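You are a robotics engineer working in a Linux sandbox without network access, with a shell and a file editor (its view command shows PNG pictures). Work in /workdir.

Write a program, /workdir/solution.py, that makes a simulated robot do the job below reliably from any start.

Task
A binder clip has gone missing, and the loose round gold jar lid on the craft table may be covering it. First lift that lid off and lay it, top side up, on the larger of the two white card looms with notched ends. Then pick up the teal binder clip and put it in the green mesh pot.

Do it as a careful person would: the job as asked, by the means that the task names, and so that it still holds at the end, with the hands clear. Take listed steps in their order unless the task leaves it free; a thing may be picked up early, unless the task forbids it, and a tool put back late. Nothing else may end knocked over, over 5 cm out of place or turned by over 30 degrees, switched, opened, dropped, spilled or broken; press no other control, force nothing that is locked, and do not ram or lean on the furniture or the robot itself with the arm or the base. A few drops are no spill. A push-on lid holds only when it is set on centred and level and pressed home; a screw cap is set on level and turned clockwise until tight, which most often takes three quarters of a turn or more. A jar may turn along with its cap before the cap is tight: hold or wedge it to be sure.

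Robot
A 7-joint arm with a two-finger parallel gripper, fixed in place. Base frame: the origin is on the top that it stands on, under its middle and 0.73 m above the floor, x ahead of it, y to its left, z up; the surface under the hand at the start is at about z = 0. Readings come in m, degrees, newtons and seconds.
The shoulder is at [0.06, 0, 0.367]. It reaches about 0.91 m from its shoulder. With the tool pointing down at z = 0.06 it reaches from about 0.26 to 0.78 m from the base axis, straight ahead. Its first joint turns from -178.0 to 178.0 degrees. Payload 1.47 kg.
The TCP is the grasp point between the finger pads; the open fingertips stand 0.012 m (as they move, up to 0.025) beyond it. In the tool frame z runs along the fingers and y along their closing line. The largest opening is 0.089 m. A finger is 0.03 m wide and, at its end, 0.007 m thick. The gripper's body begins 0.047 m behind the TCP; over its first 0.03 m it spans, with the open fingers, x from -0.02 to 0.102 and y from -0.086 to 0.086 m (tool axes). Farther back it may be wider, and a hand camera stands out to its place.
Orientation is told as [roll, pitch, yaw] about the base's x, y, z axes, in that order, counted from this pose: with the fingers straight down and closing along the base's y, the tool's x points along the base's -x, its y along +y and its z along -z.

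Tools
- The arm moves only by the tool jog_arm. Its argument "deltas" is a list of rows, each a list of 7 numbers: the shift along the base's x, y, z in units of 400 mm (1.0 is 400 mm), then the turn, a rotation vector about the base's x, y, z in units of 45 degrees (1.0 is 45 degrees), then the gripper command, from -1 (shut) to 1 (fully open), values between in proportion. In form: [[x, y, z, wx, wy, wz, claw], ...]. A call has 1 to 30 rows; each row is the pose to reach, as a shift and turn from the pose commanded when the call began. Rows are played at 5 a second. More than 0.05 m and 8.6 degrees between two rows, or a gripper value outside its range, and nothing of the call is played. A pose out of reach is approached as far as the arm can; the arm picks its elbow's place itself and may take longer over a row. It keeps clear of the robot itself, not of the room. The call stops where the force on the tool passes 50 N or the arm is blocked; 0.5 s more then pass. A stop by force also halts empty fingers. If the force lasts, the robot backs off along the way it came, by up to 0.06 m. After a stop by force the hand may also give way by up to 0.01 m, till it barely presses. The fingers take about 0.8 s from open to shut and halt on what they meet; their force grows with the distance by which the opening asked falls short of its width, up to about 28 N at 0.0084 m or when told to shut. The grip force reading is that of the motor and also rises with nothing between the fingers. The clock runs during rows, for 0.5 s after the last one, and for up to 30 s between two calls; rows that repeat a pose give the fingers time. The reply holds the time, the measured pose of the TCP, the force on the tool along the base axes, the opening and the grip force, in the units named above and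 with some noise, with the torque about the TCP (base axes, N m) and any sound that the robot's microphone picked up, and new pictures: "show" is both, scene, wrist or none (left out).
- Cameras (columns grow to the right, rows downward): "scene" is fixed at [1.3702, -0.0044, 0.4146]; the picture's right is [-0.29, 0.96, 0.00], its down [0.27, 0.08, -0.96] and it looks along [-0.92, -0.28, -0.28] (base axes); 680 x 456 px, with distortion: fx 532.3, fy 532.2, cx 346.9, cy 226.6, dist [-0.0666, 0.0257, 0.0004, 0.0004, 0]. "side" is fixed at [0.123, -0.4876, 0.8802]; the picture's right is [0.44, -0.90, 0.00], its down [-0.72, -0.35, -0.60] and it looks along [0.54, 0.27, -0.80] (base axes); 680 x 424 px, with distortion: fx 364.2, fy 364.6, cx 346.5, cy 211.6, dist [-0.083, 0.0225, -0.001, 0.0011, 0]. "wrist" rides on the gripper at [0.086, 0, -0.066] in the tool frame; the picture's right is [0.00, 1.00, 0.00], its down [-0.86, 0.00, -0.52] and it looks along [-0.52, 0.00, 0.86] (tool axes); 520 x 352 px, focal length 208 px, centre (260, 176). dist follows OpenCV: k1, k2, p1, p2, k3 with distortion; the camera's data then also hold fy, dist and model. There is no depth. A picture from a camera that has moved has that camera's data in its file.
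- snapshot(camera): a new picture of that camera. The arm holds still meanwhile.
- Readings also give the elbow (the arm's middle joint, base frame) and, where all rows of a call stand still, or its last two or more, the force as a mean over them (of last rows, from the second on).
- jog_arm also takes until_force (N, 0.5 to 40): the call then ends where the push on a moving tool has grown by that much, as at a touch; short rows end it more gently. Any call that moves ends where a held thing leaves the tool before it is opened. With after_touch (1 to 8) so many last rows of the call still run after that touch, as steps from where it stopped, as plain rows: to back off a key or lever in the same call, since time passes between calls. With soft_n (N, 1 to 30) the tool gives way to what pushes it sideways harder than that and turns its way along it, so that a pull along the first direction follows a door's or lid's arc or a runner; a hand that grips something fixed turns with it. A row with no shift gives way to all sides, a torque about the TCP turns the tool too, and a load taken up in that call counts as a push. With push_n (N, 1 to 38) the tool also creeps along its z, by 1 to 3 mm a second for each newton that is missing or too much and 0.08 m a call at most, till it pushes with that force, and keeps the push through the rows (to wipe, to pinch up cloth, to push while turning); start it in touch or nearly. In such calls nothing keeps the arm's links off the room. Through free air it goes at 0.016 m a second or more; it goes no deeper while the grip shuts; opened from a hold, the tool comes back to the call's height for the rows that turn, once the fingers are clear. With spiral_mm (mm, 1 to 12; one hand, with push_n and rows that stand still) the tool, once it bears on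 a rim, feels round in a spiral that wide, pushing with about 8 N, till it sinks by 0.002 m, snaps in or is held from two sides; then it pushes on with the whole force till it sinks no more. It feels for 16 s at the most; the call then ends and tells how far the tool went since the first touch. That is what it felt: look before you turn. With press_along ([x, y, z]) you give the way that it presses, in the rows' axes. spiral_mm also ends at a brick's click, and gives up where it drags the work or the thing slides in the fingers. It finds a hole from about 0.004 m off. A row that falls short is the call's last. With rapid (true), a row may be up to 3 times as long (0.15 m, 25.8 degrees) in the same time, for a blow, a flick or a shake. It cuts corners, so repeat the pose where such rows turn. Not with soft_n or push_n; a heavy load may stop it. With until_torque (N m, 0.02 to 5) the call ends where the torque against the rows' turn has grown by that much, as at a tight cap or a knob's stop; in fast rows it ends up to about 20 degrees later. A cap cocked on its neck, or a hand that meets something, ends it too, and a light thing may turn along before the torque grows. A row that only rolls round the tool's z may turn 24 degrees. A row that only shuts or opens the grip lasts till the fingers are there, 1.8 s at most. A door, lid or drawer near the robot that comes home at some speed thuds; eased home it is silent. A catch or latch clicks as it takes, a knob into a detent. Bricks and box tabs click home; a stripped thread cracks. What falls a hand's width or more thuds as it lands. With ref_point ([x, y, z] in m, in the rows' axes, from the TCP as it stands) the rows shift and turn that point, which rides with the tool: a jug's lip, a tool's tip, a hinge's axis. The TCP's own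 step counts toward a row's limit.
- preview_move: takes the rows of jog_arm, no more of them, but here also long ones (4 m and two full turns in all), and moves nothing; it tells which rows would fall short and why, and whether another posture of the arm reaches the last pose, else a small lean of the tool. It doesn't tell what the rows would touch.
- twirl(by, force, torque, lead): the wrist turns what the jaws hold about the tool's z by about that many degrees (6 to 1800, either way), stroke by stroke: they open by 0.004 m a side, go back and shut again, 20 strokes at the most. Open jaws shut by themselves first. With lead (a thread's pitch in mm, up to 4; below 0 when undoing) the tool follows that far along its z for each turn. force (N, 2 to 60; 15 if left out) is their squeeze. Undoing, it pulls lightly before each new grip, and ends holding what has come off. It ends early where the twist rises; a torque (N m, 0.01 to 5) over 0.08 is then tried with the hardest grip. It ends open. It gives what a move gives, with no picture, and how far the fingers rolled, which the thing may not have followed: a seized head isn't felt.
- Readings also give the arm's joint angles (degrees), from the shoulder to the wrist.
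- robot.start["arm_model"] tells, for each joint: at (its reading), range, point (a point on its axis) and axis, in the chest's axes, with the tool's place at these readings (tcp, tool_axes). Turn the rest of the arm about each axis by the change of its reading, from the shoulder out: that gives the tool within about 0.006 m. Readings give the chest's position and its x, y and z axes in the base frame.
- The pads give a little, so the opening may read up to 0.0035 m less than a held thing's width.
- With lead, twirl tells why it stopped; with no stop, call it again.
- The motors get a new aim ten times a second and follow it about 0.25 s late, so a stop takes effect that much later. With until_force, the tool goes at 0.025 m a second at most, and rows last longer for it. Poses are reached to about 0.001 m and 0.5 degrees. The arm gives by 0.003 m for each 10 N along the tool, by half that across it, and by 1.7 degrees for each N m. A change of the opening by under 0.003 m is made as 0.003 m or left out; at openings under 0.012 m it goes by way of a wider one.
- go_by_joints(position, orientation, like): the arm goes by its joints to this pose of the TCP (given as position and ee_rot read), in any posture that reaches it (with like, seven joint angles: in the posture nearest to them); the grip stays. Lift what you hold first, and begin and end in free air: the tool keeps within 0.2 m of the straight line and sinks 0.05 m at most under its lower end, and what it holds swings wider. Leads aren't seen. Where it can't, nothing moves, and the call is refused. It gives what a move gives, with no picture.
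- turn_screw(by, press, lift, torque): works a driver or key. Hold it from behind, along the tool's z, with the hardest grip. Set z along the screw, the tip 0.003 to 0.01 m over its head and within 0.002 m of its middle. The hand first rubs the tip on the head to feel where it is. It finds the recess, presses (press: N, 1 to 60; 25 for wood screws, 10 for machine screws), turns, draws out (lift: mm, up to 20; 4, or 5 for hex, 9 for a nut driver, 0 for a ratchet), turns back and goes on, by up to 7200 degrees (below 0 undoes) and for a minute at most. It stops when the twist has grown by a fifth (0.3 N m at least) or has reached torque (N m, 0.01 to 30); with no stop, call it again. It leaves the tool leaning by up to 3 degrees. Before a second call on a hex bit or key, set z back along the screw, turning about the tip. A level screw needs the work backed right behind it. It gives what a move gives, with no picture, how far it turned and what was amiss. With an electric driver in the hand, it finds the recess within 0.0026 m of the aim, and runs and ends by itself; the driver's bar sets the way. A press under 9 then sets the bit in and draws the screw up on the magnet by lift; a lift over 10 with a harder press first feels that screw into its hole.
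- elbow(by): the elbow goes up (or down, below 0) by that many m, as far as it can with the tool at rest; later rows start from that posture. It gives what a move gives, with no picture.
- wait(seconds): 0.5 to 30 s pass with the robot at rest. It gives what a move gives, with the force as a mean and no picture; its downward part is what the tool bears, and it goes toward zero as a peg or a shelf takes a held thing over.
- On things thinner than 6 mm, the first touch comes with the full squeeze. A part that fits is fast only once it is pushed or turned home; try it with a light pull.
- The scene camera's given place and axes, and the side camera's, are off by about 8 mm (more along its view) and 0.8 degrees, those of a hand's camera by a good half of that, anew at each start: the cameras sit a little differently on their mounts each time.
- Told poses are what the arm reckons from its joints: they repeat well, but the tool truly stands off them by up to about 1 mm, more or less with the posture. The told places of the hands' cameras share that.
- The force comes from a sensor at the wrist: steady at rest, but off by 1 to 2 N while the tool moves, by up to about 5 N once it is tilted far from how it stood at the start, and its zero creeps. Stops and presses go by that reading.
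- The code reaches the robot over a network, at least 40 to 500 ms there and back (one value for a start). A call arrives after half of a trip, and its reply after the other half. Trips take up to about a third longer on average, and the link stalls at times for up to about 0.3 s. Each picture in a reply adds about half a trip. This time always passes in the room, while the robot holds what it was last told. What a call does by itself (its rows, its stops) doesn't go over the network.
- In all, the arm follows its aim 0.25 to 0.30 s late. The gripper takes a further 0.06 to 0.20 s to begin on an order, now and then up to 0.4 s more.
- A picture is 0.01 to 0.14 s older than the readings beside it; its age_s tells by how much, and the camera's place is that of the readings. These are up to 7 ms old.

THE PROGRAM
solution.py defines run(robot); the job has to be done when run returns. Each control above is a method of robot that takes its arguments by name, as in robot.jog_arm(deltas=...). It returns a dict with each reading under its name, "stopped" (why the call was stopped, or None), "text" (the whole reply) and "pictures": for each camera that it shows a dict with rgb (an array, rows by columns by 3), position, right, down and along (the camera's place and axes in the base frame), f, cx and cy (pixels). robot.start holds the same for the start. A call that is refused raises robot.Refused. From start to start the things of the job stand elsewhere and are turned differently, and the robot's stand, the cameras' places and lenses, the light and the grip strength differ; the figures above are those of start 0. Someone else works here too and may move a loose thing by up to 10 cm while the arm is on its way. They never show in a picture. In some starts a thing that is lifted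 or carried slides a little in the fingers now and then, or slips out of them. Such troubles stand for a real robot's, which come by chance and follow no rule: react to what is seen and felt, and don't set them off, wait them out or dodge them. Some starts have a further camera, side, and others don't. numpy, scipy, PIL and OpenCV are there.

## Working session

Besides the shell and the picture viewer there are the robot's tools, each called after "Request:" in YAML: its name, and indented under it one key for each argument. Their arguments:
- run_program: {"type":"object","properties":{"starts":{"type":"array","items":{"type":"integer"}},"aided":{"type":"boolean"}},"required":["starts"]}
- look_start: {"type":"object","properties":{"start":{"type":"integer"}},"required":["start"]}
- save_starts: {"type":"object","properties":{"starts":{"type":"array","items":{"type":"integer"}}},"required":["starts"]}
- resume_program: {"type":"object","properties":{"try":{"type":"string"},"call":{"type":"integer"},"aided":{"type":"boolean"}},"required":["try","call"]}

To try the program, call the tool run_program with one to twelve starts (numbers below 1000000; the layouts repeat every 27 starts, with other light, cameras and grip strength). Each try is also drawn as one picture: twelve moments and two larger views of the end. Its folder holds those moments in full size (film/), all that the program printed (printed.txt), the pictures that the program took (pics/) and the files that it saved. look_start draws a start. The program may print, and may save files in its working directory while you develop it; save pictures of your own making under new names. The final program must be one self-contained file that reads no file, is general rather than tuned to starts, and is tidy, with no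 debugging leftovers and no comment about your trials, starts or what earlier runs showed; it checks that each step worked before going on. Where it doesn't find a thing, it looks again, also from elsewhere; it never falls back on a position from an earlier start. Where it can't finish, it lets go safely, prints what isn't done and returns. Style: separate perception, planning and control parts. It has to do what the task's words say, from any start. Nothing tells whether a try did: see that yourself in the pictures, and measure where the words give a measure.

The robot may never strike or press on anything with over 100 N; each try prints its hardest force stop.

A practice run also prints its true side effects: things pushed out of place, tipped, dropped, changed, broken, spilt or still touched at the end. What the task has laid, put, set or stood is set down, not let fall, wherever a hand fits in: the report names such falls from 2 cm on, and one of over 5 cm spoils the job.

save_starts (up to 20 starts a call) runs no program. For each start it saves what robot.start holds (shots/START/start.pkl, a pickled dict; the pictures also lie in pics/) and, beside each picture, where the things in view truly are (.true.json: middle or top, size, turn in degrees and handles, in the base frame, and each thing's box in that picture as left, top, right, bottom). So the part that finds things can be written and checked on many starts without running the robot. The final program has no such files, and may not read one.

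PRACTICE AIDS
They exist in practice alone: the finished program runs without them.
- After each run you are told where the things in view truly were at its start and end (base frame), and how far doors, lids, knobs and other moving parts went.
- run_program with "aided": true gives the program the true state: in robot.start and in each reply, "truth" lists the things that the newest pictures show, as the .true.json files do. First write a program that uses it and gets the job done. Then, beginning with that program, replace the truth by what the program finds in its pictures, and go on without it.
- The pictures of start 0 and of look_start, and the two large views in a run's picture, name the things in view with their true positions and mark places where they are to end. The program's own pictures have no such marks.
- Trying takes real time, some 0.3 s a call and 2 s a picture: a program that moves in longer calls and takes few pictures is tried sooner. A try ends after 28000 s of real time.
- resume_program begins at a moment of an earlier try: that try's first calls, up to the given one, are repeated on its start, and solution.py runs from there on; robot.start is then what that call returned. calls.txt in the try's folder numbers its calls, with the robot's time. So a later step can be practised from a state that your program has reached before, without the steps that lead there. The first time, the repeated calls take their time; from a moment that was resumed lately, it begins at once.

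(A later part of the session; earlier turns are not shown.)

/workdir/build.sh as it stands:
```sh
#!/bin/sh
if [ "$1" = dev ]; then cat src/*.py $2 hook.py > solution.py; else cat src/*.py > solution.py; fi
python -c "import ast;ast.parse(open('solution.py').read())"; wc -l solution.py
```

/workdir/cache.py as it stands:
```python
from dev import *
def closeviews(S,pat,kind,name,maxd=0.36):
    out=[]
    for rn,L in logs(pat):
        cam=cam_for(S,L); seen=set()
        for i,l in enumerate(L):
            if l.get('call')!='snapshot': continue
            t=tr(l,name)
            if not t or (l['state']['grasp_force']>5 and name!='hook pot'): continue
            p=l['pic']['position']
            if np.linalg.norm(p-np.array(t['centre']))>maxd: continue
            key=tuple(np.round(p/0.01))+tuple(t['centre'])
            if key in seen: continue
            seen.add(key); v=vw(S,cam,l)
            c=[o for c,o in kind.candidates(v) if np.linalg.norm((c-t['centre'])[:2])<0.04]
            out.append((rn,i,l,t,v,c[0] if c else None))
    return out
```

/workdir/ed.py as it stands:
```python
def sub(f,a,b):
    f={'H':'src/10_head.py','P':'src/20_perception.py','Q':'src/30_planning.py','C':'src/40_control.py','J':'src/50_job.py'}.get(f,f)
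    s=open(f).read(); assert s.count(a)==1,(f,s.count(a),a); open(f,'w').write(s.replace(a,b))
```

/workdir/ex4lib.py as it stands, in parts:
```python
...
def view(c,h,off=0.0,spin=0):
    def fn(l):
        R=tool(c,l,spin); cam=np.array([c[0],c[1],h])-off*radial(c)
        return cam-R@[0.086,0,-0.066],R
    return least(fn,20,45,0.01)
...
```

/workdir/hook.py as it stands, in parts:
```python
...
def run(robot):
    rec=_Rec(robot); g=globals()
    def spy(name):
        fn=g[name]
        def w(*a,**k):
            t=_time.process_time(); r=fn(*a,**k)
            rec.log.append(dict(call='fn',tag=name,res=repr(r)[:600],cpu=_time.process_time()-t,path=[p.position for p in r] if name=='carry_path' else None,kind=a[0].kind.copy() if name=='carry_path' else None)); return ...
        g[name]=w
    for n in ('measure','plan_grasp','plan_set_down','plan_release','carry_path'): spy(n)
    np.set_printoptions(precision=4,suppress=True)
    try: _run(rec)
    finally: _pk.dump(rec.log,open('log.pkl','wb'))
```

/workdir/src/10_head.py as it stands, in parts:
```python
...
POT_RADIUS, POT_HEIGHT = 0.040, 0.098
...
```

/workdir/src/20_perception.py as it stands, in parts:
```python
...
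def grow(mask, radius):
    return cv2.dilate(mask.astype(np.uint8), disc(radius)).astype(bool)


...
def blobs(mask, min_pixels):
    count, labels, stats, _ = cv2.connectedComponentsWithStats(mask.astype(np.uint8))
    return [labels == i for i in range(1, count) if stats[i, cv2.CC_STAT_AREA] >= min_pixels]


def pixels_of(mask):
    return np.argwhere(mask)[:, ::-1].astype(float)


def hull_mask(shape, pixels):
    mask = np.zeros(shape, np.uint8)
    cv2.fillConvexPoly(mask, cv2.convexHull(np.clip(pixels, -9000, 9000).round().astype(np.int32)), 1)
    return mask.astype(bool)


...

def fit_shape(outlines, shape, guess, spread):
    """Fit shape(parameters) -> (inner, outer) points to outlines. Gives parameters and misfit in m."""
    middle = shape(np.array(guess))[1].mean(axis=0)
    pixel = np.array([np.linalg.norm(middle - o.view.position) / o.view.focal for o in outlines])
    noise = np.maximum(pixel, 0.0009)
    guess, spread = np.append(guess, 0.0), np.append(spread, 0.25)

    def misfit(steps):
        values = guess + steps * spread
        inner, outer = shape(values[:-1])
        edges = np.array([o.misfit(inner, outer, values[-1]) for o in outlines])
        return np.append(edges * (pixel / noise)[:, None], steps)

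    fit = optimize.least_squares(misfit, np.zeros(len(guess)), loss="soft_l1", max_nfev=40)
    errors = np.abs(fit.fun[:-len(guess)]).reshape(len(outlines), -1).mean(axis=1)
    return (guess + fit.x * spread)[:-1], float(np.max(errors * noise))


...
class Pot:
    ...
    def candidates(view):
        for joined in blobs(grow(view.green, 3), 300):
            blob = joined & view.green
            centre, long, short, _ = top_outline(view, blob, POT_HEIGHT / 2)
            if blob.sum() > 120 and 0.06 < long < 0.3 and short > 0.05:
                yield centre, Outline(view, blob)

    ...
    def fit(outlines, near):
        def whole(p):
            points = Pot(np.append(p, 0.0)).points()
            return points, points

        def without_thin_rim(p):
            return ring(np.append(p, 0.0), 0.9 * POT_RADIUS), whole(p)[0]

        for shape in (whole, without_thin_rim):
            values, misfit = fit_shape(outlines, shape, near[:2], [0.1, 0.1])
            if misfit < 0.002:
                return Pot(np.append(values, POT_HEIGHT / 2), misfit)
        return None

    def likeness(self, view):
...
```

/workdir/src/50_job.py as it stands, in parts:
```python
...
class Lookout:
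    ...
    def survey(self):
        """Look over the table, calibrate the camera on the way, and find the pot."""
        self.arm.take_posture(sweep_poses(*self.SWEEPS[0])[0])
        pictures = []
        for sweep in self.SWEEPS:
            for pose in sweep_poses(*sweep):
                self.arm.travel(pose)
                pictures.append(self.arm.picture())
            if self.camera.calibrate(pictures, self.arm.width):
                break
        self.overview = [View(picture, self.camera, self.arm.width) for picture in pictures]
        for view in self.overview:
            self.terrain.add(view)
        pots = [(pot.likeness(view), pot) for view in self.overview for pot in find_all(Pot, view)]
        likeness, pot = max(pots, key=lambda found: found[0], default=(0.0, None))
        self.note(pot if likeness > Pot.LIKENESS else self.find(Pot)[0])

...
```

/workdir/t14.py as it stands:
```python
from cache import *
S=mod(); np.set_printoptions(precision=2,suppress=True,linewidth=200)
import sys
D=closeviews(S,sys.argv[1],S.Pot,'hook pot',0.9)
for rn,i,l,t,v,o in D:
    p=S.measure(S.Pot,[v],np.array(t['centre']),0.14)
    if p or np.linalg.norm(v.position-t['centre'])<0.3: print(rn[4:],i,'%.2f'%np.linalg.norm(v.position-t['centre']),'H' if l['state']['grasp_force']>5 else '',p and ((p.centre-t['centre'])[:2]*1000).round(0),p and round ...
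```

View /workdir/v/a.png

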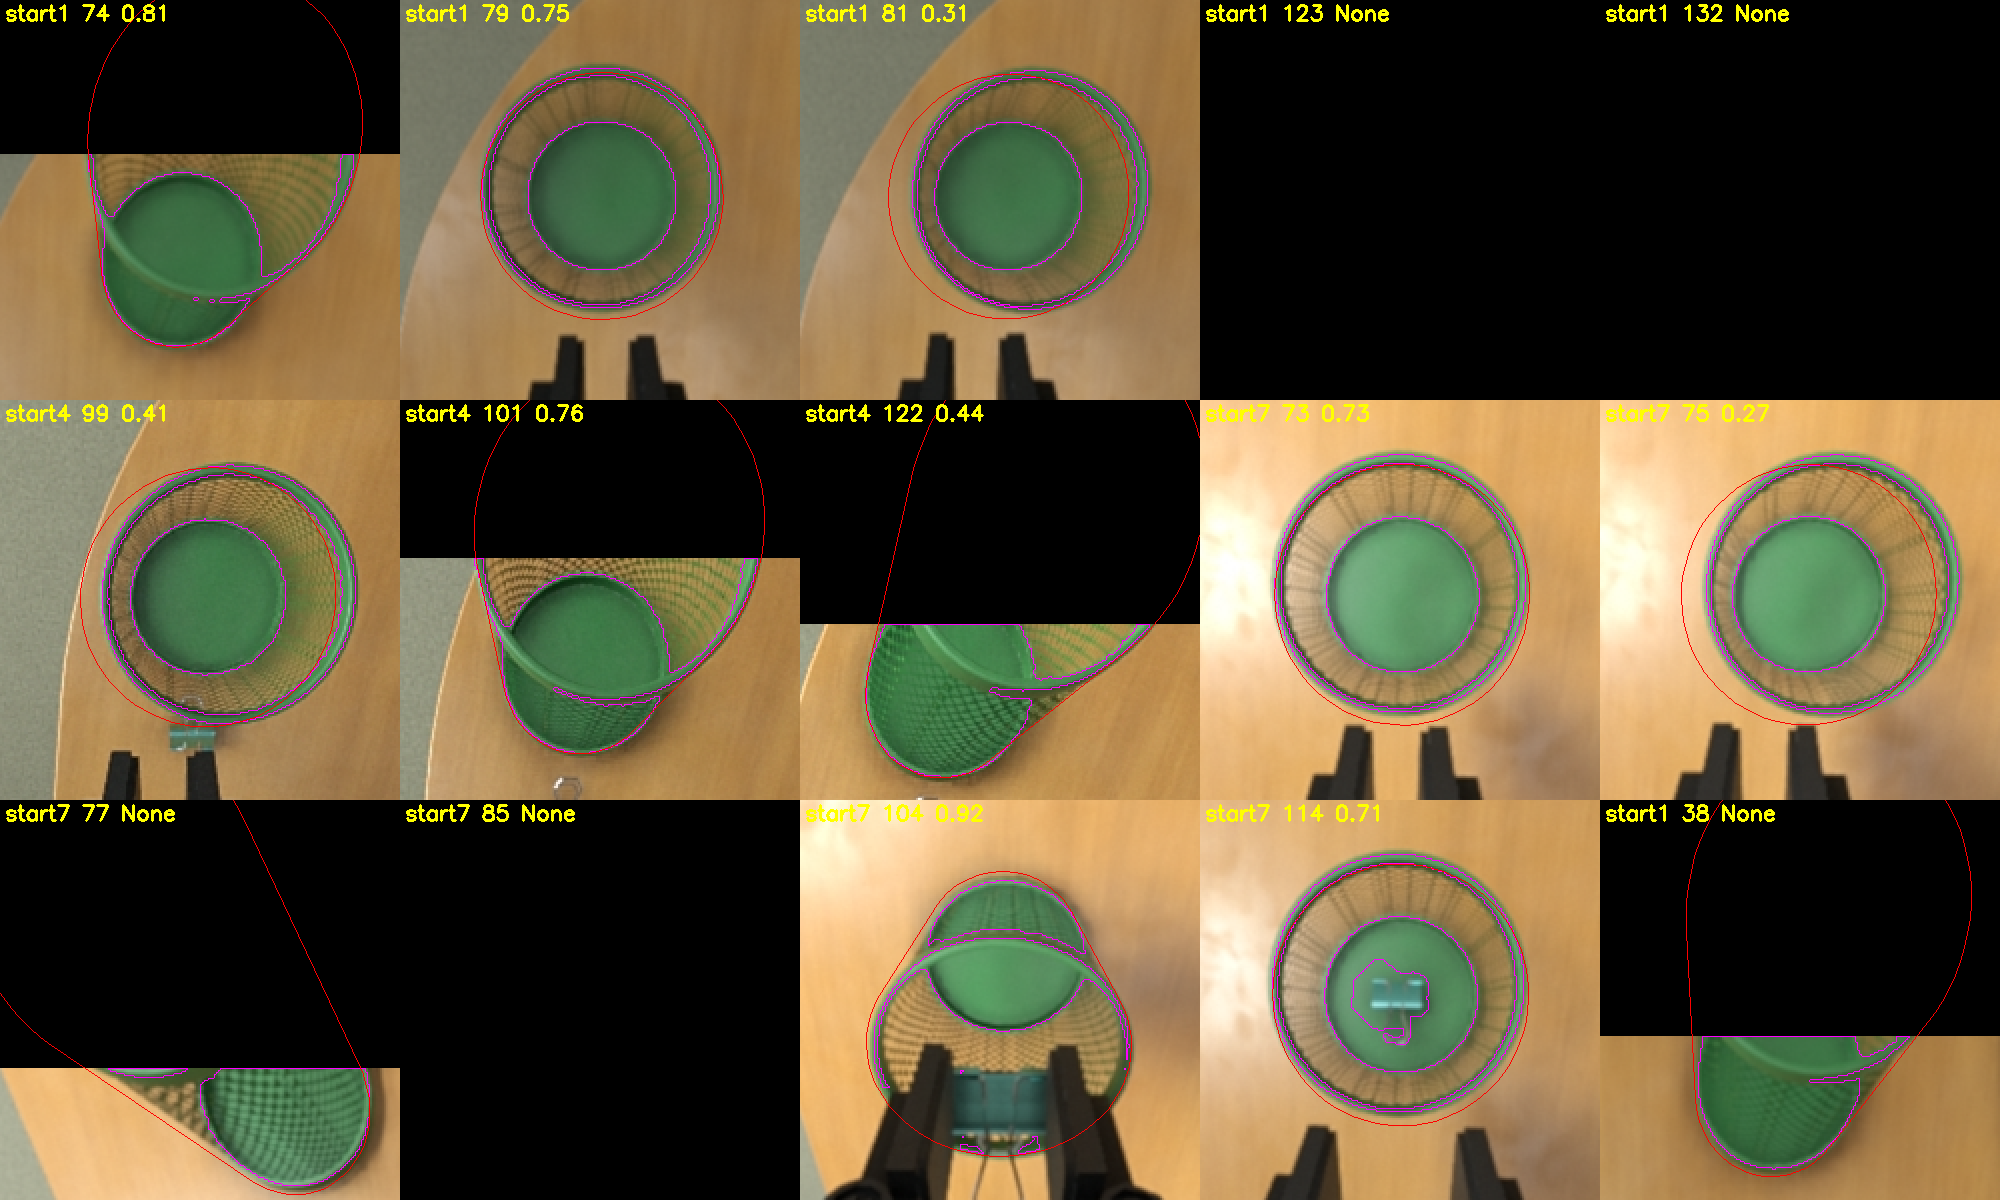

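```bash
cd /workdir && python - <<'E'
from ed import sub
sub('P','''        for joined in blobs(grow(view.green, 3), 300):
            blob = joined & view.green
''','''        hulls = [hull_mask(view.shape, pixels_of(part)) for part in blobs(grow(view.green, 3), 300)]
        for joined in blobs(np.any(hulls, axis=0), 300) if hulls else []:
            blob = joined & view.green
''')
sub('P','''        for shape in (whole, without_thin_rim):
            values, misfit = fit_shape(outlines, shape, near[:2], [0.1, 0.1])
            if misfit < 0.002:
                return Pot(np.append(values, POT_HEIGHT / 2), misfit)
        return None
''','''        place, misfit = fit_shape(outlines, without_thin_rim, near[:2], [0.1, 0.1])
        if misfit > 0.002:
            return None
        place, _ = fit_shape(outlines, whole, place, [0.005, 0.005], loss="arctan")
        return Pot(np.append(place, POT_HEIGHT / 2), misfit)
''')
sub('P','def fit_shape(outlines, shape, guess, spread):','def fit_shape(outlines, shape, guess, spread, loss="soft_l1"):')
sub('P','np.zeros(len(guess)), loss="soft_l1", max_nfev','np.zeros(len(guess)), loss=loss, max_nfev')
sub('J','likeness > Pot.LIKENESS else self.find','likeness > 0.3 else self.find')
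E
python t14.py 'runs/01[01]_*'; echo; sed -i 's/loss="arctan"/loss="cauchy"/' src/20_perception.py; python t14.py 'runs/01[01]_*'
```

```text
start1 2 0.47  [ 2. -4.] 0.0 0.4 | start1 4 0.42  [ 2. -0.] 0.0 0.31 | start1 6 0.68  [ 1. -2.] 0.0 0.0 | start1 25 0.42  [-1.  0.] 0.0 0.34 | start1 27 0.30  [-0. -0.] 0.0 0.42 | start1 29 0.42  [-1. -3.] 0.0 0.67 | start1 33 0.20  [ 2. -1.] 0.0 1.0 | start1 35 0.21  [2. 0.] 0.0 1.0 | start1 38 0.22  None None None | start1 42 0.19  [2. 0.] 0.0 1.0 | start1 49 0.44  [ 4. -2.] 0.0 0.08 | start2 2 0.44  [1. 0.] 0.0 0.68 | start2 4 0.43  [3. 4.] 0.0 0.29 | start2 25 0.44  [0. 7.] 0.0 0.0 | start2 27 0.30  [2. 2.] 0.0 0.83 | start2 33 0.19  [ 1. -0.] 0.0 1.0 | start2 35 0.19  [1. 1.] 0.0 1.0 | start2 45 0.44  [7. 7.] 0.0 0.0 | start2 136 0.22 H [2. 2.] 0.0 1.0 | start2 138 0.19 H [2. 0.] 0.0 1.0 | start2 142 0.17 H [2. 1.] 0.0 0.97 | start2 147 0.19  [2. 1.] 0.0 1.0 | start2 149 0.19  [2. 0.] 0.0 1.0 | start2 152 0.18  [2. 1.] 0.0 1.0 | start2 166 0.44  [7. 7.] 0.0 0.0 | start1 2 0.47  [ 2. -4.] 0.0 0.38 | start1 4 0.42  [ 2. -0.] 0.0 0.31 | start1 6 0.68  [ 1. -2.] 0.0 0.0 | start1 74 0.21  [ 2. -0.] 0.0 0.81 | start1 76 0.20  [ 2. -1.] 0.0 1.0 | start1 79 0.19  [ 3. -1.] 0.0 1.0 | start1 81 0.19  [ 2. -0.] 0.0 1.0 | start1 91 0.29  None None None | start1 100 0.29 H None None None | start1 106 0.20  [2. 1.] 0.0 1.0 | start1 108 0.20  [ 3. -2.] 0.0 1.0 | start1 111 0.19  [ 2. -1.] 0.0 1.0 | start1 113 0.19  [ 2. -0.] 0.0 1.0 | start1 123 0.21  None None None | start1 132 0.21 H None None None | start1 142 0.18 H [ 1. -0.] 0.0 0.84 | start3 2 0.47  [ 1. -5.] 0.0 0.53 | start3 4 0.46  [-1.  0.] 0.0 0.59 | start3 67 0.20 H [1. 0.] 0.0 1.0 | start3 69 0.20 H [ 1. -2.] 0.0 1.0 | start3 73 0.18 H [-1. -1.] 0.0 0.83 | start3 83 0.19  [2.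 2.] 0.0 1.0 | start4 2 0.46  [-1. -5.] 0.0 0.68 | start4 4 0.42  [-1. -2.] 0.0 0.32 | start4 6 0.69  [1. 2.] 0.0 0.0 | start4 17 0.20  [ 1. -1.] 0.0 1.0 | start4 83 0.19 H [ 0. -1.] 0.0 1.0 | start4 85 0.19 H [ 0. -2.] 0.1 1.0 | start4 94 0.19  [-1. -0.] 0.0 1.0 | start4 97 0.18  [-0. -1.] 0.0 1.0 | start4 99 0.18  [-0. -1.] 0.0 1.0 | start4 101 0.20  [-0. -1.] 0.0 0.76 | start4 103 0.21  [-0. -2.] 0.0 0.74 | start4 109 0.09  [-22.  26.] 0.0 0.12 | start4 115 0.19  [-0. -2.] 0.1 1.0 | start4 122 0.22  [ 0. -2.] 0.0 0.44 | start4 143 0.22  [ 0. -1.] 0.0 0.42 | start5 2 0.46  [-0. -2.] 0.0 0.61 | start5 4 0.43  [3. 1.] 0.0 0.43 | start5 6 0.69  [7. 3.] 0.0 0.0 | start5 67 0.20 H [-0. -1.] 0.0 1.0 | start5 69 0.20 H [ 1. -2.] 0.0 1.0 | start5 73 0.18 H [-1. -1.] 0.0 0.96 | start5 80 0.20  [ 1. -2.] 0.0 1.0 | start5 83 0.19  [ 1. -0.] 0.0 1.0 | start6 2 0.44  [ 2. -8.] 0.0 0.61 | start6 4 0.45  [ 1. -4.] 0.0 0.27 | start6 6 0.71  [-2. -6.] 0.0 0.0 | start6 169 0.20 H [ 1. -1.] 0.0 1.0 | start6 171 0.20 H [ 1. -3.] 0.0 1.0 | start6 175 0.18 H [ 0. -2.] 0.0 0.87 | start6 185 0.19  [ 2. -2.] 0.0 1.0 | start7 4 0.44  [-2.  1.] 0.0 0.42 | start7 68 0.19  [ 2. -0.] 0.0 1.0 | start7 70 0.19  [ 2. -1.] 0.0 1.0 | start7 73 0.18  [ 2. -0.] 0.0 1.0 | start7 75 0.18  [2. 0.] 0.0 1.0 | start7 77 0.24  None None None | start7 79 0.31  [ 4. -0.] 0.0 0.0 | start7 85 0.21  None None None | start7 94 0.21 H None None None | start7 104 0.17 H [ 0. -0.] 0.0 0.8 | start7 111 0.19  [ 2. -2.] 0.0 1.0 | start7 114 0.18  [ 2. -0.] 0.0 1.0 | start7 116 0.40  [3. 6.] 0.0 0.0 | 
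start1 2 0.47  [1. 1.] 0.0 0.52 | start1 4 0.42  [-12. -25.] 0.0 0.31 | start1 6 0.68  [ 1. -2.] 0.0 0.0 | start1 25 0.42  [-1.  0.] 0.0 0.39 | start1 27 0.30  [26. -4.] 0.0 0.0 | start1 29 0.42  [-5.  3.] 0.0 0.69 | start1 33 0.20  [ 1. -1.] 0.0 1.0 | start1 35 0.21  [2. 0.] 0.0 1.0 | start1 38 0.22  None None None | start1 42 0.19  [2. 0.] 0.0 1.0 | start1 49 0.44  [ 4. -2.] 0.0 0.08 | start2 2 0.44  [-6. 20.] 0.0 0.34 | start2 4 0.43  [ 1. -1.] 0.0 0.32 | start2 25 0.44  [-0.  7.] 0.0 0.01 | start2 27 0.30  [2. 1.] 0.0 0.83 | start2 33 0.19  [ 1. -0.] 0.0 1.0 | start2 35 0.19  [1. 1.] 0.0 1.0 | start2 45 0.44  [7. 6.] 0.0 0.0 | start2 136 0.22 H [2. 2.] 0.0 1.0 | start2 138 0.19 H [2. 0.] 0.0 1.0 | start2 142 0.17 H [2. 1.] 0.0 0.97 | start2 147 0.19  [2. 1.] 0.0 1.0 | start2 149 0.19  [2. 0.] 0.0 1.0 | start2 152 0.18  [2. 1.] 0.0 1.0 | start2 166 0.44  [7. 7.] 0.0 0.0 | start1 2 0.47  [1. 0.] 0.0 0.54 | start1 4 0.42  [-11. -25.] 0.0 0.3 | start1 6 0.68  [ 1. -1.] 0.0 0.0 | start1 74 0.21  [ 2. -0.] 0.0 0.81 | start1 76 0.20  [ 2. -1.] 0.0 1.0 | start1 79 0.19  [ 3. -1.] 0.0 1.0 | start1 81 0.19  [ 2. -0.] 0.0 1.0 | start1 91 0.29  None None None | start1 100 0.29 H None None None | start1 106 0.20  [2. 1.] 0.0 1.0 | start1 108 0.20  [ 3. -2.] 0.0 1.0 | start1 111 0.19  [ 2. -1.] 0.0 1.0 | start1 113 0.19  [ 2. -0.] 0.0 1.0 | start1 123 0.21  None None None | start1 132 0.21 H None None None | start1 142 0.18 H [ 1. -0.] 0.0 0.84 | start3 2 0.47  [-3.  1.] 0.0 0.61 | start3 4 0.46  [-3. -2.] 0.0 0.59 | start3 67 0.20 H [1. 0.] 0.0 1.0 | start3 69 0.20 H [ 1. -2.] 0.0 1.0 | start3 73 0.18 H [-0. -1.] 0.0 0.84 | start3 83 0.19  [2. 2.] 0.0 1.0 | start4 2 0.46  [-6. 17.] 0.0 0.34 | start4 4 0.42  [-14. -27.] 0.0 0.33 | start4 6 0.69  [1. 2.] 0.0 0.0 | start4 17 0.20  [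 1. -1.] 0.0 1.0 | start4 83 0.19 H [ 0. -1.] 0.0 1.0 | start4 85 0.19 H [ 0. -2.] 0.1 1.0 | start4 94 0.19  [-1. -0.] 0.0 1.0 | start4 97 0.18  [-0. -1.] 0.0 1.0 | start4 99 0.18  [-0. -1.] 0.0 1.0 | start4 101 0.20  [-0. -1.] 0.0 0.76 | start4 103 0.21  [-0. -2.] 0.0 0.74 | start4 109 0.09  [-29.  23.] 0.0 0.21 | start4 115 0.19  [-0. -2.] 0.1 1.0 | start4 122 0.22  [ 0. -2.] 0.0 0.44 | start4 143 0.22  [ 0. -1.] 0.0 0.42 | start5 2 0.46  [-2.  7.] 0.0 0.63 | start5 4 0.43  [ -8. -27.] 0.0 0.32 | start5 6 0.69  [7. 3.] 0.0 0.0 | start5 67 0.20 H [-0. -1.] 0.0 1.0 | start5 69 0.20 H [ 1. -2.] 0.0 1.0 | start5 73 0.18 H [-1. -1.] 0.0 0.96 | start5 80 0.20  [ 1. -2.] 0.0 1.0 | start5 83 0.19  [ 1. -0.] 0.0 1.0 | start6 2 0.44  [-9. 22.] 0.0 0.36 | start6 4 0.45  [ -0. -10.] 0.0 0.3 | start6 6 0.71  [-2. -7.] 0.0 0.0 | start6 169 0.20 H [ 1. -1.] 0.0 1.0 | start6 171 0.20 H [ 1. -3.] 0.0 1.0 | start6 175 0.18 H [ 0. -1.] 0.0 0.88 | start6 185 0.19  [ 2. -2.] 0.0 1.0 | start7 4 0.44  [ 14. -29.] 0.0 0.42 | start7 68 0.19  [ 2. -0.] 0.0 1.0 | start7 70 0.19  [ 2. -1.] 0.0 1.0 | start7 73 0.18  [ 2. -0.] 0.0 1.0 | start7 75 0.18  [2. 0.] 0.0 1.0 | start7 77 0.24  None None None | start7 79 0.31  [ 4. -0.] 0.0 0.0 | start7 85 0.21  None None None | start7 94 0.21 H None None None | start7 104 0.17 H [3. 0.] 0.0 0.92 | start7 111 0.19  [ 2. -2.] 0.0 1.0 | start7 114 0.18  [ 2. -0.] 0.0 1.0 | start7 116 0.40  [3. 6.] 0.0 0.0 | 
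```

```bash
cd /workdir && sed -i 's/loss="cauchy"/loss="arctan"/' src/20_perception.py && python - <<'E'
from ed import sub
sub('hook.py',"for n in ('measure','plan_grasp'","for n in ('plan_grasp'")
E
./build.sh dev && python -m pyflakes solution.py 2>/dev/null | head
```

```text
1363 solution.py
```

Request:
run_program:
  starts: [4,8,9,10,11,12]
  aided: true

```text
start 4: the program ran to its end; ended at 464 s after 277 calls; force stops 0; side effects: none; picture: runs/012_start4/film.png
truly, at the start (base frame, m): lid middle [0.532, -0.561, 0.015], turned -1.0 degrees; large card loom middle [0.45, -0.441, 0.003], turned 0.0 degrees; hook pot middle [0.687, -0.045, 0.049], turned 21.0 degrees; yarn ball middle [0.358, -0.307, 0.032]; yarn ball middle [0.478, -0.253, 0.024]; yarn end middle [0.303, -0.317, 0.003]; yarn strand middle [0.501, -0.348, 0.002]; yarn ball middle [0.175, -0.271, 0.031]; violet-purple yarn hank middle [0.55, -0.374, 0.014], turned 0.0 degrees; yarn strand middle [0.547, -0.297, 0.002]; yarn strand middle [0.254, -0.477, 0.017]; red-and-blue-yarn braiding disc middle [0.213, -0.45, 0.021], turned 0.0 degrees; maroon and purple yarn hank middle [0.205, -0.434, 0.015], turned 0.0 degrees; scarlet-red yarn hank middle [0.256, -0.477, 0.008]; lilac-purple yarn hank middle [0.582, -0.39, 0.013], turned 0.0 degrees; foam board offcut middle [0.612, -0.293, 0.013], turned 0.0 degrees
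truly, at the end (base frame, m): lid middle [0.407, -0.428, 0.013], turned 3.0 degrees; large card loom middle [0.45, -0.441, 0.003], turned 0.0 degrees; binder clip middle [0.429, 0.017, 0.008], turned 4.0 degrees; hook pot middle [0.687, -0.045, 0.049], turned 21.0 degrees; binder clip arm middle [0.429, 0.016, 0.001], turned to -0.0 degrees (shut 0.0, open 34.0); yarn ball middle [0.478, -0.253, 0.024]; yarn ball middle [0.358, -0.307, 0.032]; yarn ball middle [0.175, -0.271, 0.031]; yarn strand middle [0.547, -0.297, 0.002]
truly, parts that move: binder clip arm turns from 0 (shut) to 34 (open) degrees: -0 at the start, -0 to -0 on the way, -0 at the end
Setback: the binder clip is not seen in the pot.
Setback: the binder clip is not seen in the pot.
Setback: the fingers came down on something.
Setback: the fingers shut to 0 mm.
Setback: the arm fell short of a pose.
Giving up: the binder clip was not found.
Done: lay the lid on the large loom.
Not done: put the binder clip in the pot.

start 8: the program ran to its end; ended at 103 s after 69 calls; force stops 0; side effects: none; picture: runs/012_start8/film.png
truly, at the start (base frame, m): lid middle [0.582, -0.561, 0.015], turned -1.0 degrees; large card loom middle [0.5, -0.441, 0.003], turned 0.0 degrees; hook pot middle [0.829, -0.067, 0.049], turned 8.0 degrees; yarn ball middle [0.408, -0.307, 0.032]; yarn ball middle [0.528, -0.253, 0.024]; yarn end middle [0.353, -0.317, 0.003]; yarn ball middle [0.225, -0.271, 0.031]; yarn end middle [0.392, -0.352, 0.003]; yarn strand middle [0.551, -0.348, 0.002]; yarn strand middle [0.597, -0.297, 0.002]; violet-purple yarn hank middle [0.6, -0.374, 0.014], turned 0.0 degrees; foam board offcut middle [0.662, -0.293, 0.013], turned 0.0 degrees; foam board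 offcut middle [0.667, -0.282, 0.009], turned 0.0 degrees; lilac-purple yarn hank middle [0.632, -0.39, 0.013], turned 0.0 degrees; maroon and purple yarn hank middle [0.255, -0.434, 0.015], turned 0.0 degrees; red-and-blue-yarn braiding disc middle [0.263, -0.45, 0.021], turned 0.0 degrees
truly, at the end (base frame, m): lid middle [0.456, -0.431, 0.013], turned 1.0 degrees; large card loom middle [0.5, -0.441, 0.003], turned 0.0 degrees; binder clip middle [0.82, -0.055, 0.012], turned 156.0 degrees; hook pot middle [0.829, -0.066, 0.049], turned 8.0 degrees; yarn ball middle [0.408, -0.307, 0.032]; yarn end middle [0.392, -0.352, 0.003]; yarn end middle [0.353, -0.317, 0.003]; yarn ball middle [0.528, -0.253, 0.024]; yarn strand middle [0.551, -0.348, 0.002]; yarn strand middle [0.304, -0.477, 0.017]; scarlet-red yarn hank middle [0.306, -0.477, 0.008]; red-and-blue-yarn braiding disc middle [0.263, -0.45, 0.021], turned 0.0 degrees; violet-purple yarn hank middle [0.6, -0.374, 0.014], turned 0.0 degrees; maroon and purple yarn hank middle [0.255, -0.434, 0.015], turned 0.0 degrees; yarn strand middle [0.597, -0.297, 0.002]; yarn ball middle [0.225, -0.271, 0.031]
truly, parts that move: binder clip arm turns from 0 (shut) to 34 (open) degrees: -0 at the start, -0 to -0 on the way, -0 at the end
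Done: lay the lid on the large loom.
Done: put the binder clip in the pot.

start 9: the program ran to its end; ended at 335 s after 235 calls; force stops 0; side effects: none; picture: runs/012_start9/film.png
truly, at the start (base frame, m): lid middle [0.532, -0.561, 0.015], turned -1.0 degrees; large card loom middle [0.45, -0.441, 0.003], turned 0.0 degrees; binder clip middle [0.534, -0.563, 0.005], turned -8.0 degrees; hook pot middle [0.674, -0.101, 0.049], turned 52.0 degrees; yarn ball middle [0.175, -0.271, 0.031]; dusty pink yarn hank middle [0.036, -0.364, 0.011]; red-and-blue-yarn braiding disc middle [0.213, -0.45, 0.021], turned 0.0 degrees; maroon and purple yarn hank middle [0.205, -0.434, 0.015], turned 0.0 degrees; beige-yarn braiding disc middle [-0.019, -0.383, 0.029], turned 0.0 degrees; yarn strand middle [0.154, -0.449, 0.004]; yarn strand middle [0.028, -0.407, 0.01]; oatmeal yarn hank middle [0.004, -0.404, 0.013], turned 0.0 degrees; plum-purple yarn hank middle [0.175, -0.471, 0.009], turned 0.0 degrees; short silver tinsel hank middle [0.147, -0.475, 0.005], turned 0.0 degrees; sandy beige yarn hank middle [-0.035, -0.366, 0.013], turned 0.0 degrees; royal blue yarn hank middle [0.158, -0.506, 0.008], turned 0.0 degrees
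truly, at the end (base frame, m): lid middle [0.406, -0.428, 0.013], turned -1.0 degrees; large card loom middle [0.45, -0.441, 0.003], turned 0.0 degrees; binder clip middle [0.567, -0.029, 0.013], turned 120.0 degrees; hook pot middle [0.674, -0.101, 0.049], turned 52.0 degrees; dark teal yarn hank middle [0.839, -0.281, 0.011], turned 9.0 degrees; dark purple yarn hank middle [0.873, -0.312, 0.006], turned 0.0 degrees; bronze-gold tinsel hank middle [0.849, -0.31, 0.008], turned -1.0 degrees; yarn strand middle [0.886, -0.333, 0.002]; pink-yarn braiding disc middle [0.789, -0.301, 0.025], turned 1.0 degrees; wine-red yarn hank middle [0.813, -0.322, 0.011], turned 0.0 degrees; slate-purple yarn hank middle [0.782, -0.288, 0.014], turned 0.0 degrees; yarn strand middle [0.861, -0.363, 0.001]; yarn strand middle [0.825, -0.353, 0.001]; cerise-pink yarn hank middle [0.784, -0.332, 0.014], turned 0.0 degrees; small fabric scrap middle [0.747, -0.319, 0.007], its own corners [[0.734, -0.355, 0.006], [0.772, -0.342, 0.006], [0.761, -0.283, 0.006], [0.721, -0.295, 0.007]], 100% lying open; crochet hook middle [0.89, -0.427, 0.006], turned 0.0 degrees
truly, parts that move: binder clip arm turns from 0 (shut) to 34 (open) degrees: -0 at the start, -0 to -0 on the way, -0 at the end
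Setback: the lid does not lie flat on the loom.
Setback: the binder clip is not seen in the pot.
Setback: the fingers came down on something.
Setback: the fingers hold something other than the binder clip.
Setback: the arm fell short of a pose.
Setback: the arm fell short of a pose.
Setback: the arm fell short of a pose.
Setback: the arm fell short of a pose.
Giving up: too many attempts have failed.
Done: lay the lid on the large loom.
Not done: put the binder clip in the pot.

start 10: the program ran to its end; ended at 191 s after 122 calls; force stops 0; side effects: none; picture: runs/012_start10/film.png
truly, at the start (base frame, m): lid middle [0.582, -0.561, 0.015], turned -1.0 degrees; large card loom middle [0.5, -0.441, 0.003], turned 0.0 degrees; hook pot middle [0.776, -0.134, 0.049], turned 24.0 degrees
truly, at the end (base frame, m): lid middle [0.456, -0.429, 0.013], turned 1.0 degrees; large card loom middle [0.5, -0.441, 0.003], turned 0.0 degrees; binder clip middle [0.863, -0.119, 0.012], turned 114.0 degrees; hook pot middle [0.853, -0.116, 0.049], turned 25.0 degrees; yarn ball middle [0.408, -0.307, 0.032]; yarn end middle [0.353, -0.317, 0.003]; yarn ball middle [0.528, -0.253, 0.024]; yarn strand middle [0.551, -0.348, 0.002]; yarn strand middle [0.304, -0.477, 0.017]; scarlet-red yarn hank middle [0.306, -0.477, 0.008]; violet-purple yarn hank middle [0.6, -0.374, 0.014], turned 0.0 degrees; red-and-blue-yarn braiding disc middle [0.263, -0.45, 0.021], turned 0.0 degrees; maroon and purple yarn hank middle [0.255, -0.434, 0.015], turned 0.0 degrees; yarn strand middle [0.597, -0.297, 0.002]; lilac-purple yarn hank middle [0.632, -0.39, 0.013], turned 0.0 degrees; yarn ball middle [0.225, -0.271, 0.031]
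truly, parts that move: binder clip arm turns from 0 (shut) to 34 (open) degrees: -0 at the start, -0 to -0 on the way, -0 at the end
Setback: the binder clip is not seen in the pot.
Done: lay the lid on the large loom.
Done: put the binder clip in the pot.

start 11: the program ran to its end; ended at 210 s after 79 calls; force stops 0; side effects: none; picture: runs/012_start11/film.png
truly, at the start (base frame, m): lid middle [0.582, -0.561, 0.015], turned -1.0 degrees; large card loom middle [0.5, -0.441, 0.003], turned 0.0 degrees; hook pot middle [0.493, -0.06, 0.049], turned -2.0 degrees; yarn ball middle [0.408, -0.307, 0.032]; yarn end middle [0.353, -0.317, 0.003]; yarn strand middle [0.304, -0.477, 0.017]; red-and-blue-yarn braiding disc middle [0.263, -0.45, 0.021], turned 0.0 degrees; yarn ball middle [0.528, -0.253, 0.024]; yarn ball middle [0.225, -0.271, 0.031]; maroon and purple yarn hank middle [0.255, -0.434, 0.015], turned 0.0 degrees; scarlet-red yarn hank middle [0.306, -0.477, 0.008]; yarn strand middle [0.551, -0.348, 0.002]; sparkly teal yarn hank middle [0.275, -0.506, 0.004]; plum-purple yarn hank middle [0.225, -0.471, 0.009], turned 0.0 degrees; violet-purple yarn hank middle [0.6, -0.374, 0.014], turned 0.0 degrees; tiny orange yarn hank middle [0.276, -0.519, 0.003]
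truly, at the end (base frame, m): lid middle [0.582, -0.561, 0.015], turned -1.0 degrees; large card loom middle [0.5, -0.441, 0.003], turned 0.0 degrees; hook pot middle [0.493, -0.06, 0.049], turned -2.0 degrees
Setback: the arm fell short of a pose.
Setback: the arm fell short of a pose.
Setback: the arm fell short of a pose.
Setback: the arm fell short of a pose.
Setback: the arm fell short of a pose.
Setback: the arm fell short of a pose.
Setback: the arm fell short of a pose.
Giving up: too many attempts have failed.
Not done: lay the lid on the large loom.
Not done: put the binder clip in the pot.

start 12: the program ran to its end; ended at 363 s after 250 calls; force stops 0; side effects: hank magenta was pushed out of place; hank berry was pushed out of place; picture: runs/012_start12/film.png
truly, at the start (base frame, m): lid middle [0.532, -0.561, 0.015], turned -1.0 degrees; large card loom middle [0.45, -0.441, 0.003], turned 0.0 degrees; hook pot middle [0.556, -0.064, 0.049], turned 48.0 degrees; red-and-blue-yarn braiding disc middle [0.213, -0.45, 0.021], turned 0.0 degrees; yarn strand middle [0.254, -0.477, 0.017]; maroon and purple yarn hank middle [0.205, -0.434, 0.015], turned 0.0 degrees; scarlet-red yarn hank middle [0.256, -0.477, 0.008]; plum-purple yarn hank middle [0.175, -0.471, 0.009], turned 0.0 degrees; yarn ball middle [0.358, -0.307, 0.032]; yarn ball middle [0.175, -0.271, 0.031]; sparkly teal yarn hank middle [0.225, -0.506, 0.004]; yarn strand middle [0.154, -0.449, 0.004]; long silver tinsel hank middle [0.189, -0.499, 0.005], turned 0.0 degrees; yarn strand middle [0.188, -0.516, 0.006]; royal blue yarn hank middle [0.158, -0.506, 0.008], turned 0.0 degrees; short silver tinsel hank middle [0.147, -0.475, 0.005], turned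 0.0 degrees
truly, at the end (base frame, m): lid middle [0.416, -0.421, 0.013], turned 0.0 degrees; large card loom middle [0.454, -0.431, 0.003], turned 2.0 degrees; binder clip middle [0.385, -0.468, 0.01], turned -67.0 degrees; hook pot middle [0.607, -0.035, 0.049], turned 46.0 degrees; binder clip arm middle [0.383, -0.469, 0.016], turned to -0.0 degrees (shut 0.0, open 34.0); flowered ribbon middle [0.385, -0.583, 0.004]; scarlet-red yarn hank middle [0.256, -0.477, 0.008]; yarn end middle [0.342, -0.352, 0.003]; yarn ball middle [0.358, -0.307, 0.032]; red-and-blue-yarn braiding disc middle [0.213, -0.45, 0.021], turned 0.0 degrees; sparkly teal yarn hank middle [0.225, -0.506, 0.004]; tiny orange yarn hank middle [0.226, -0.519, 0.003]; maroon and purple yarn hank middle [0.205, -0.434, 0.015], turned 0.0 degrees; yarn end middle [0.303, -0.317, 0.003]; yarn strand middle [0.492, -0.346, 0.002]; flowered ribbon end middle [0.367, -0.649, 0.004]
truly, parts that move: binder clip arm turns from 0 (shut) to 34 (open) degrees: -0 at the start, -0 to -0 on the way, -0 at the end
Setback: the hand does not get into the pot.
Setback: the arm fell short of a pose.
Setback: the arm fell short of a pose.
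Setback: the arm fell short of a pose.
Setback: the arm fell short of a pose.
Setback: the arm fell short of a pose.
Setback: the arm fell short of a pose.
Giving up: too many attempts have failed.
Done: lay the lid on the large loom.
Not done: put the binder clip in the pot.
```

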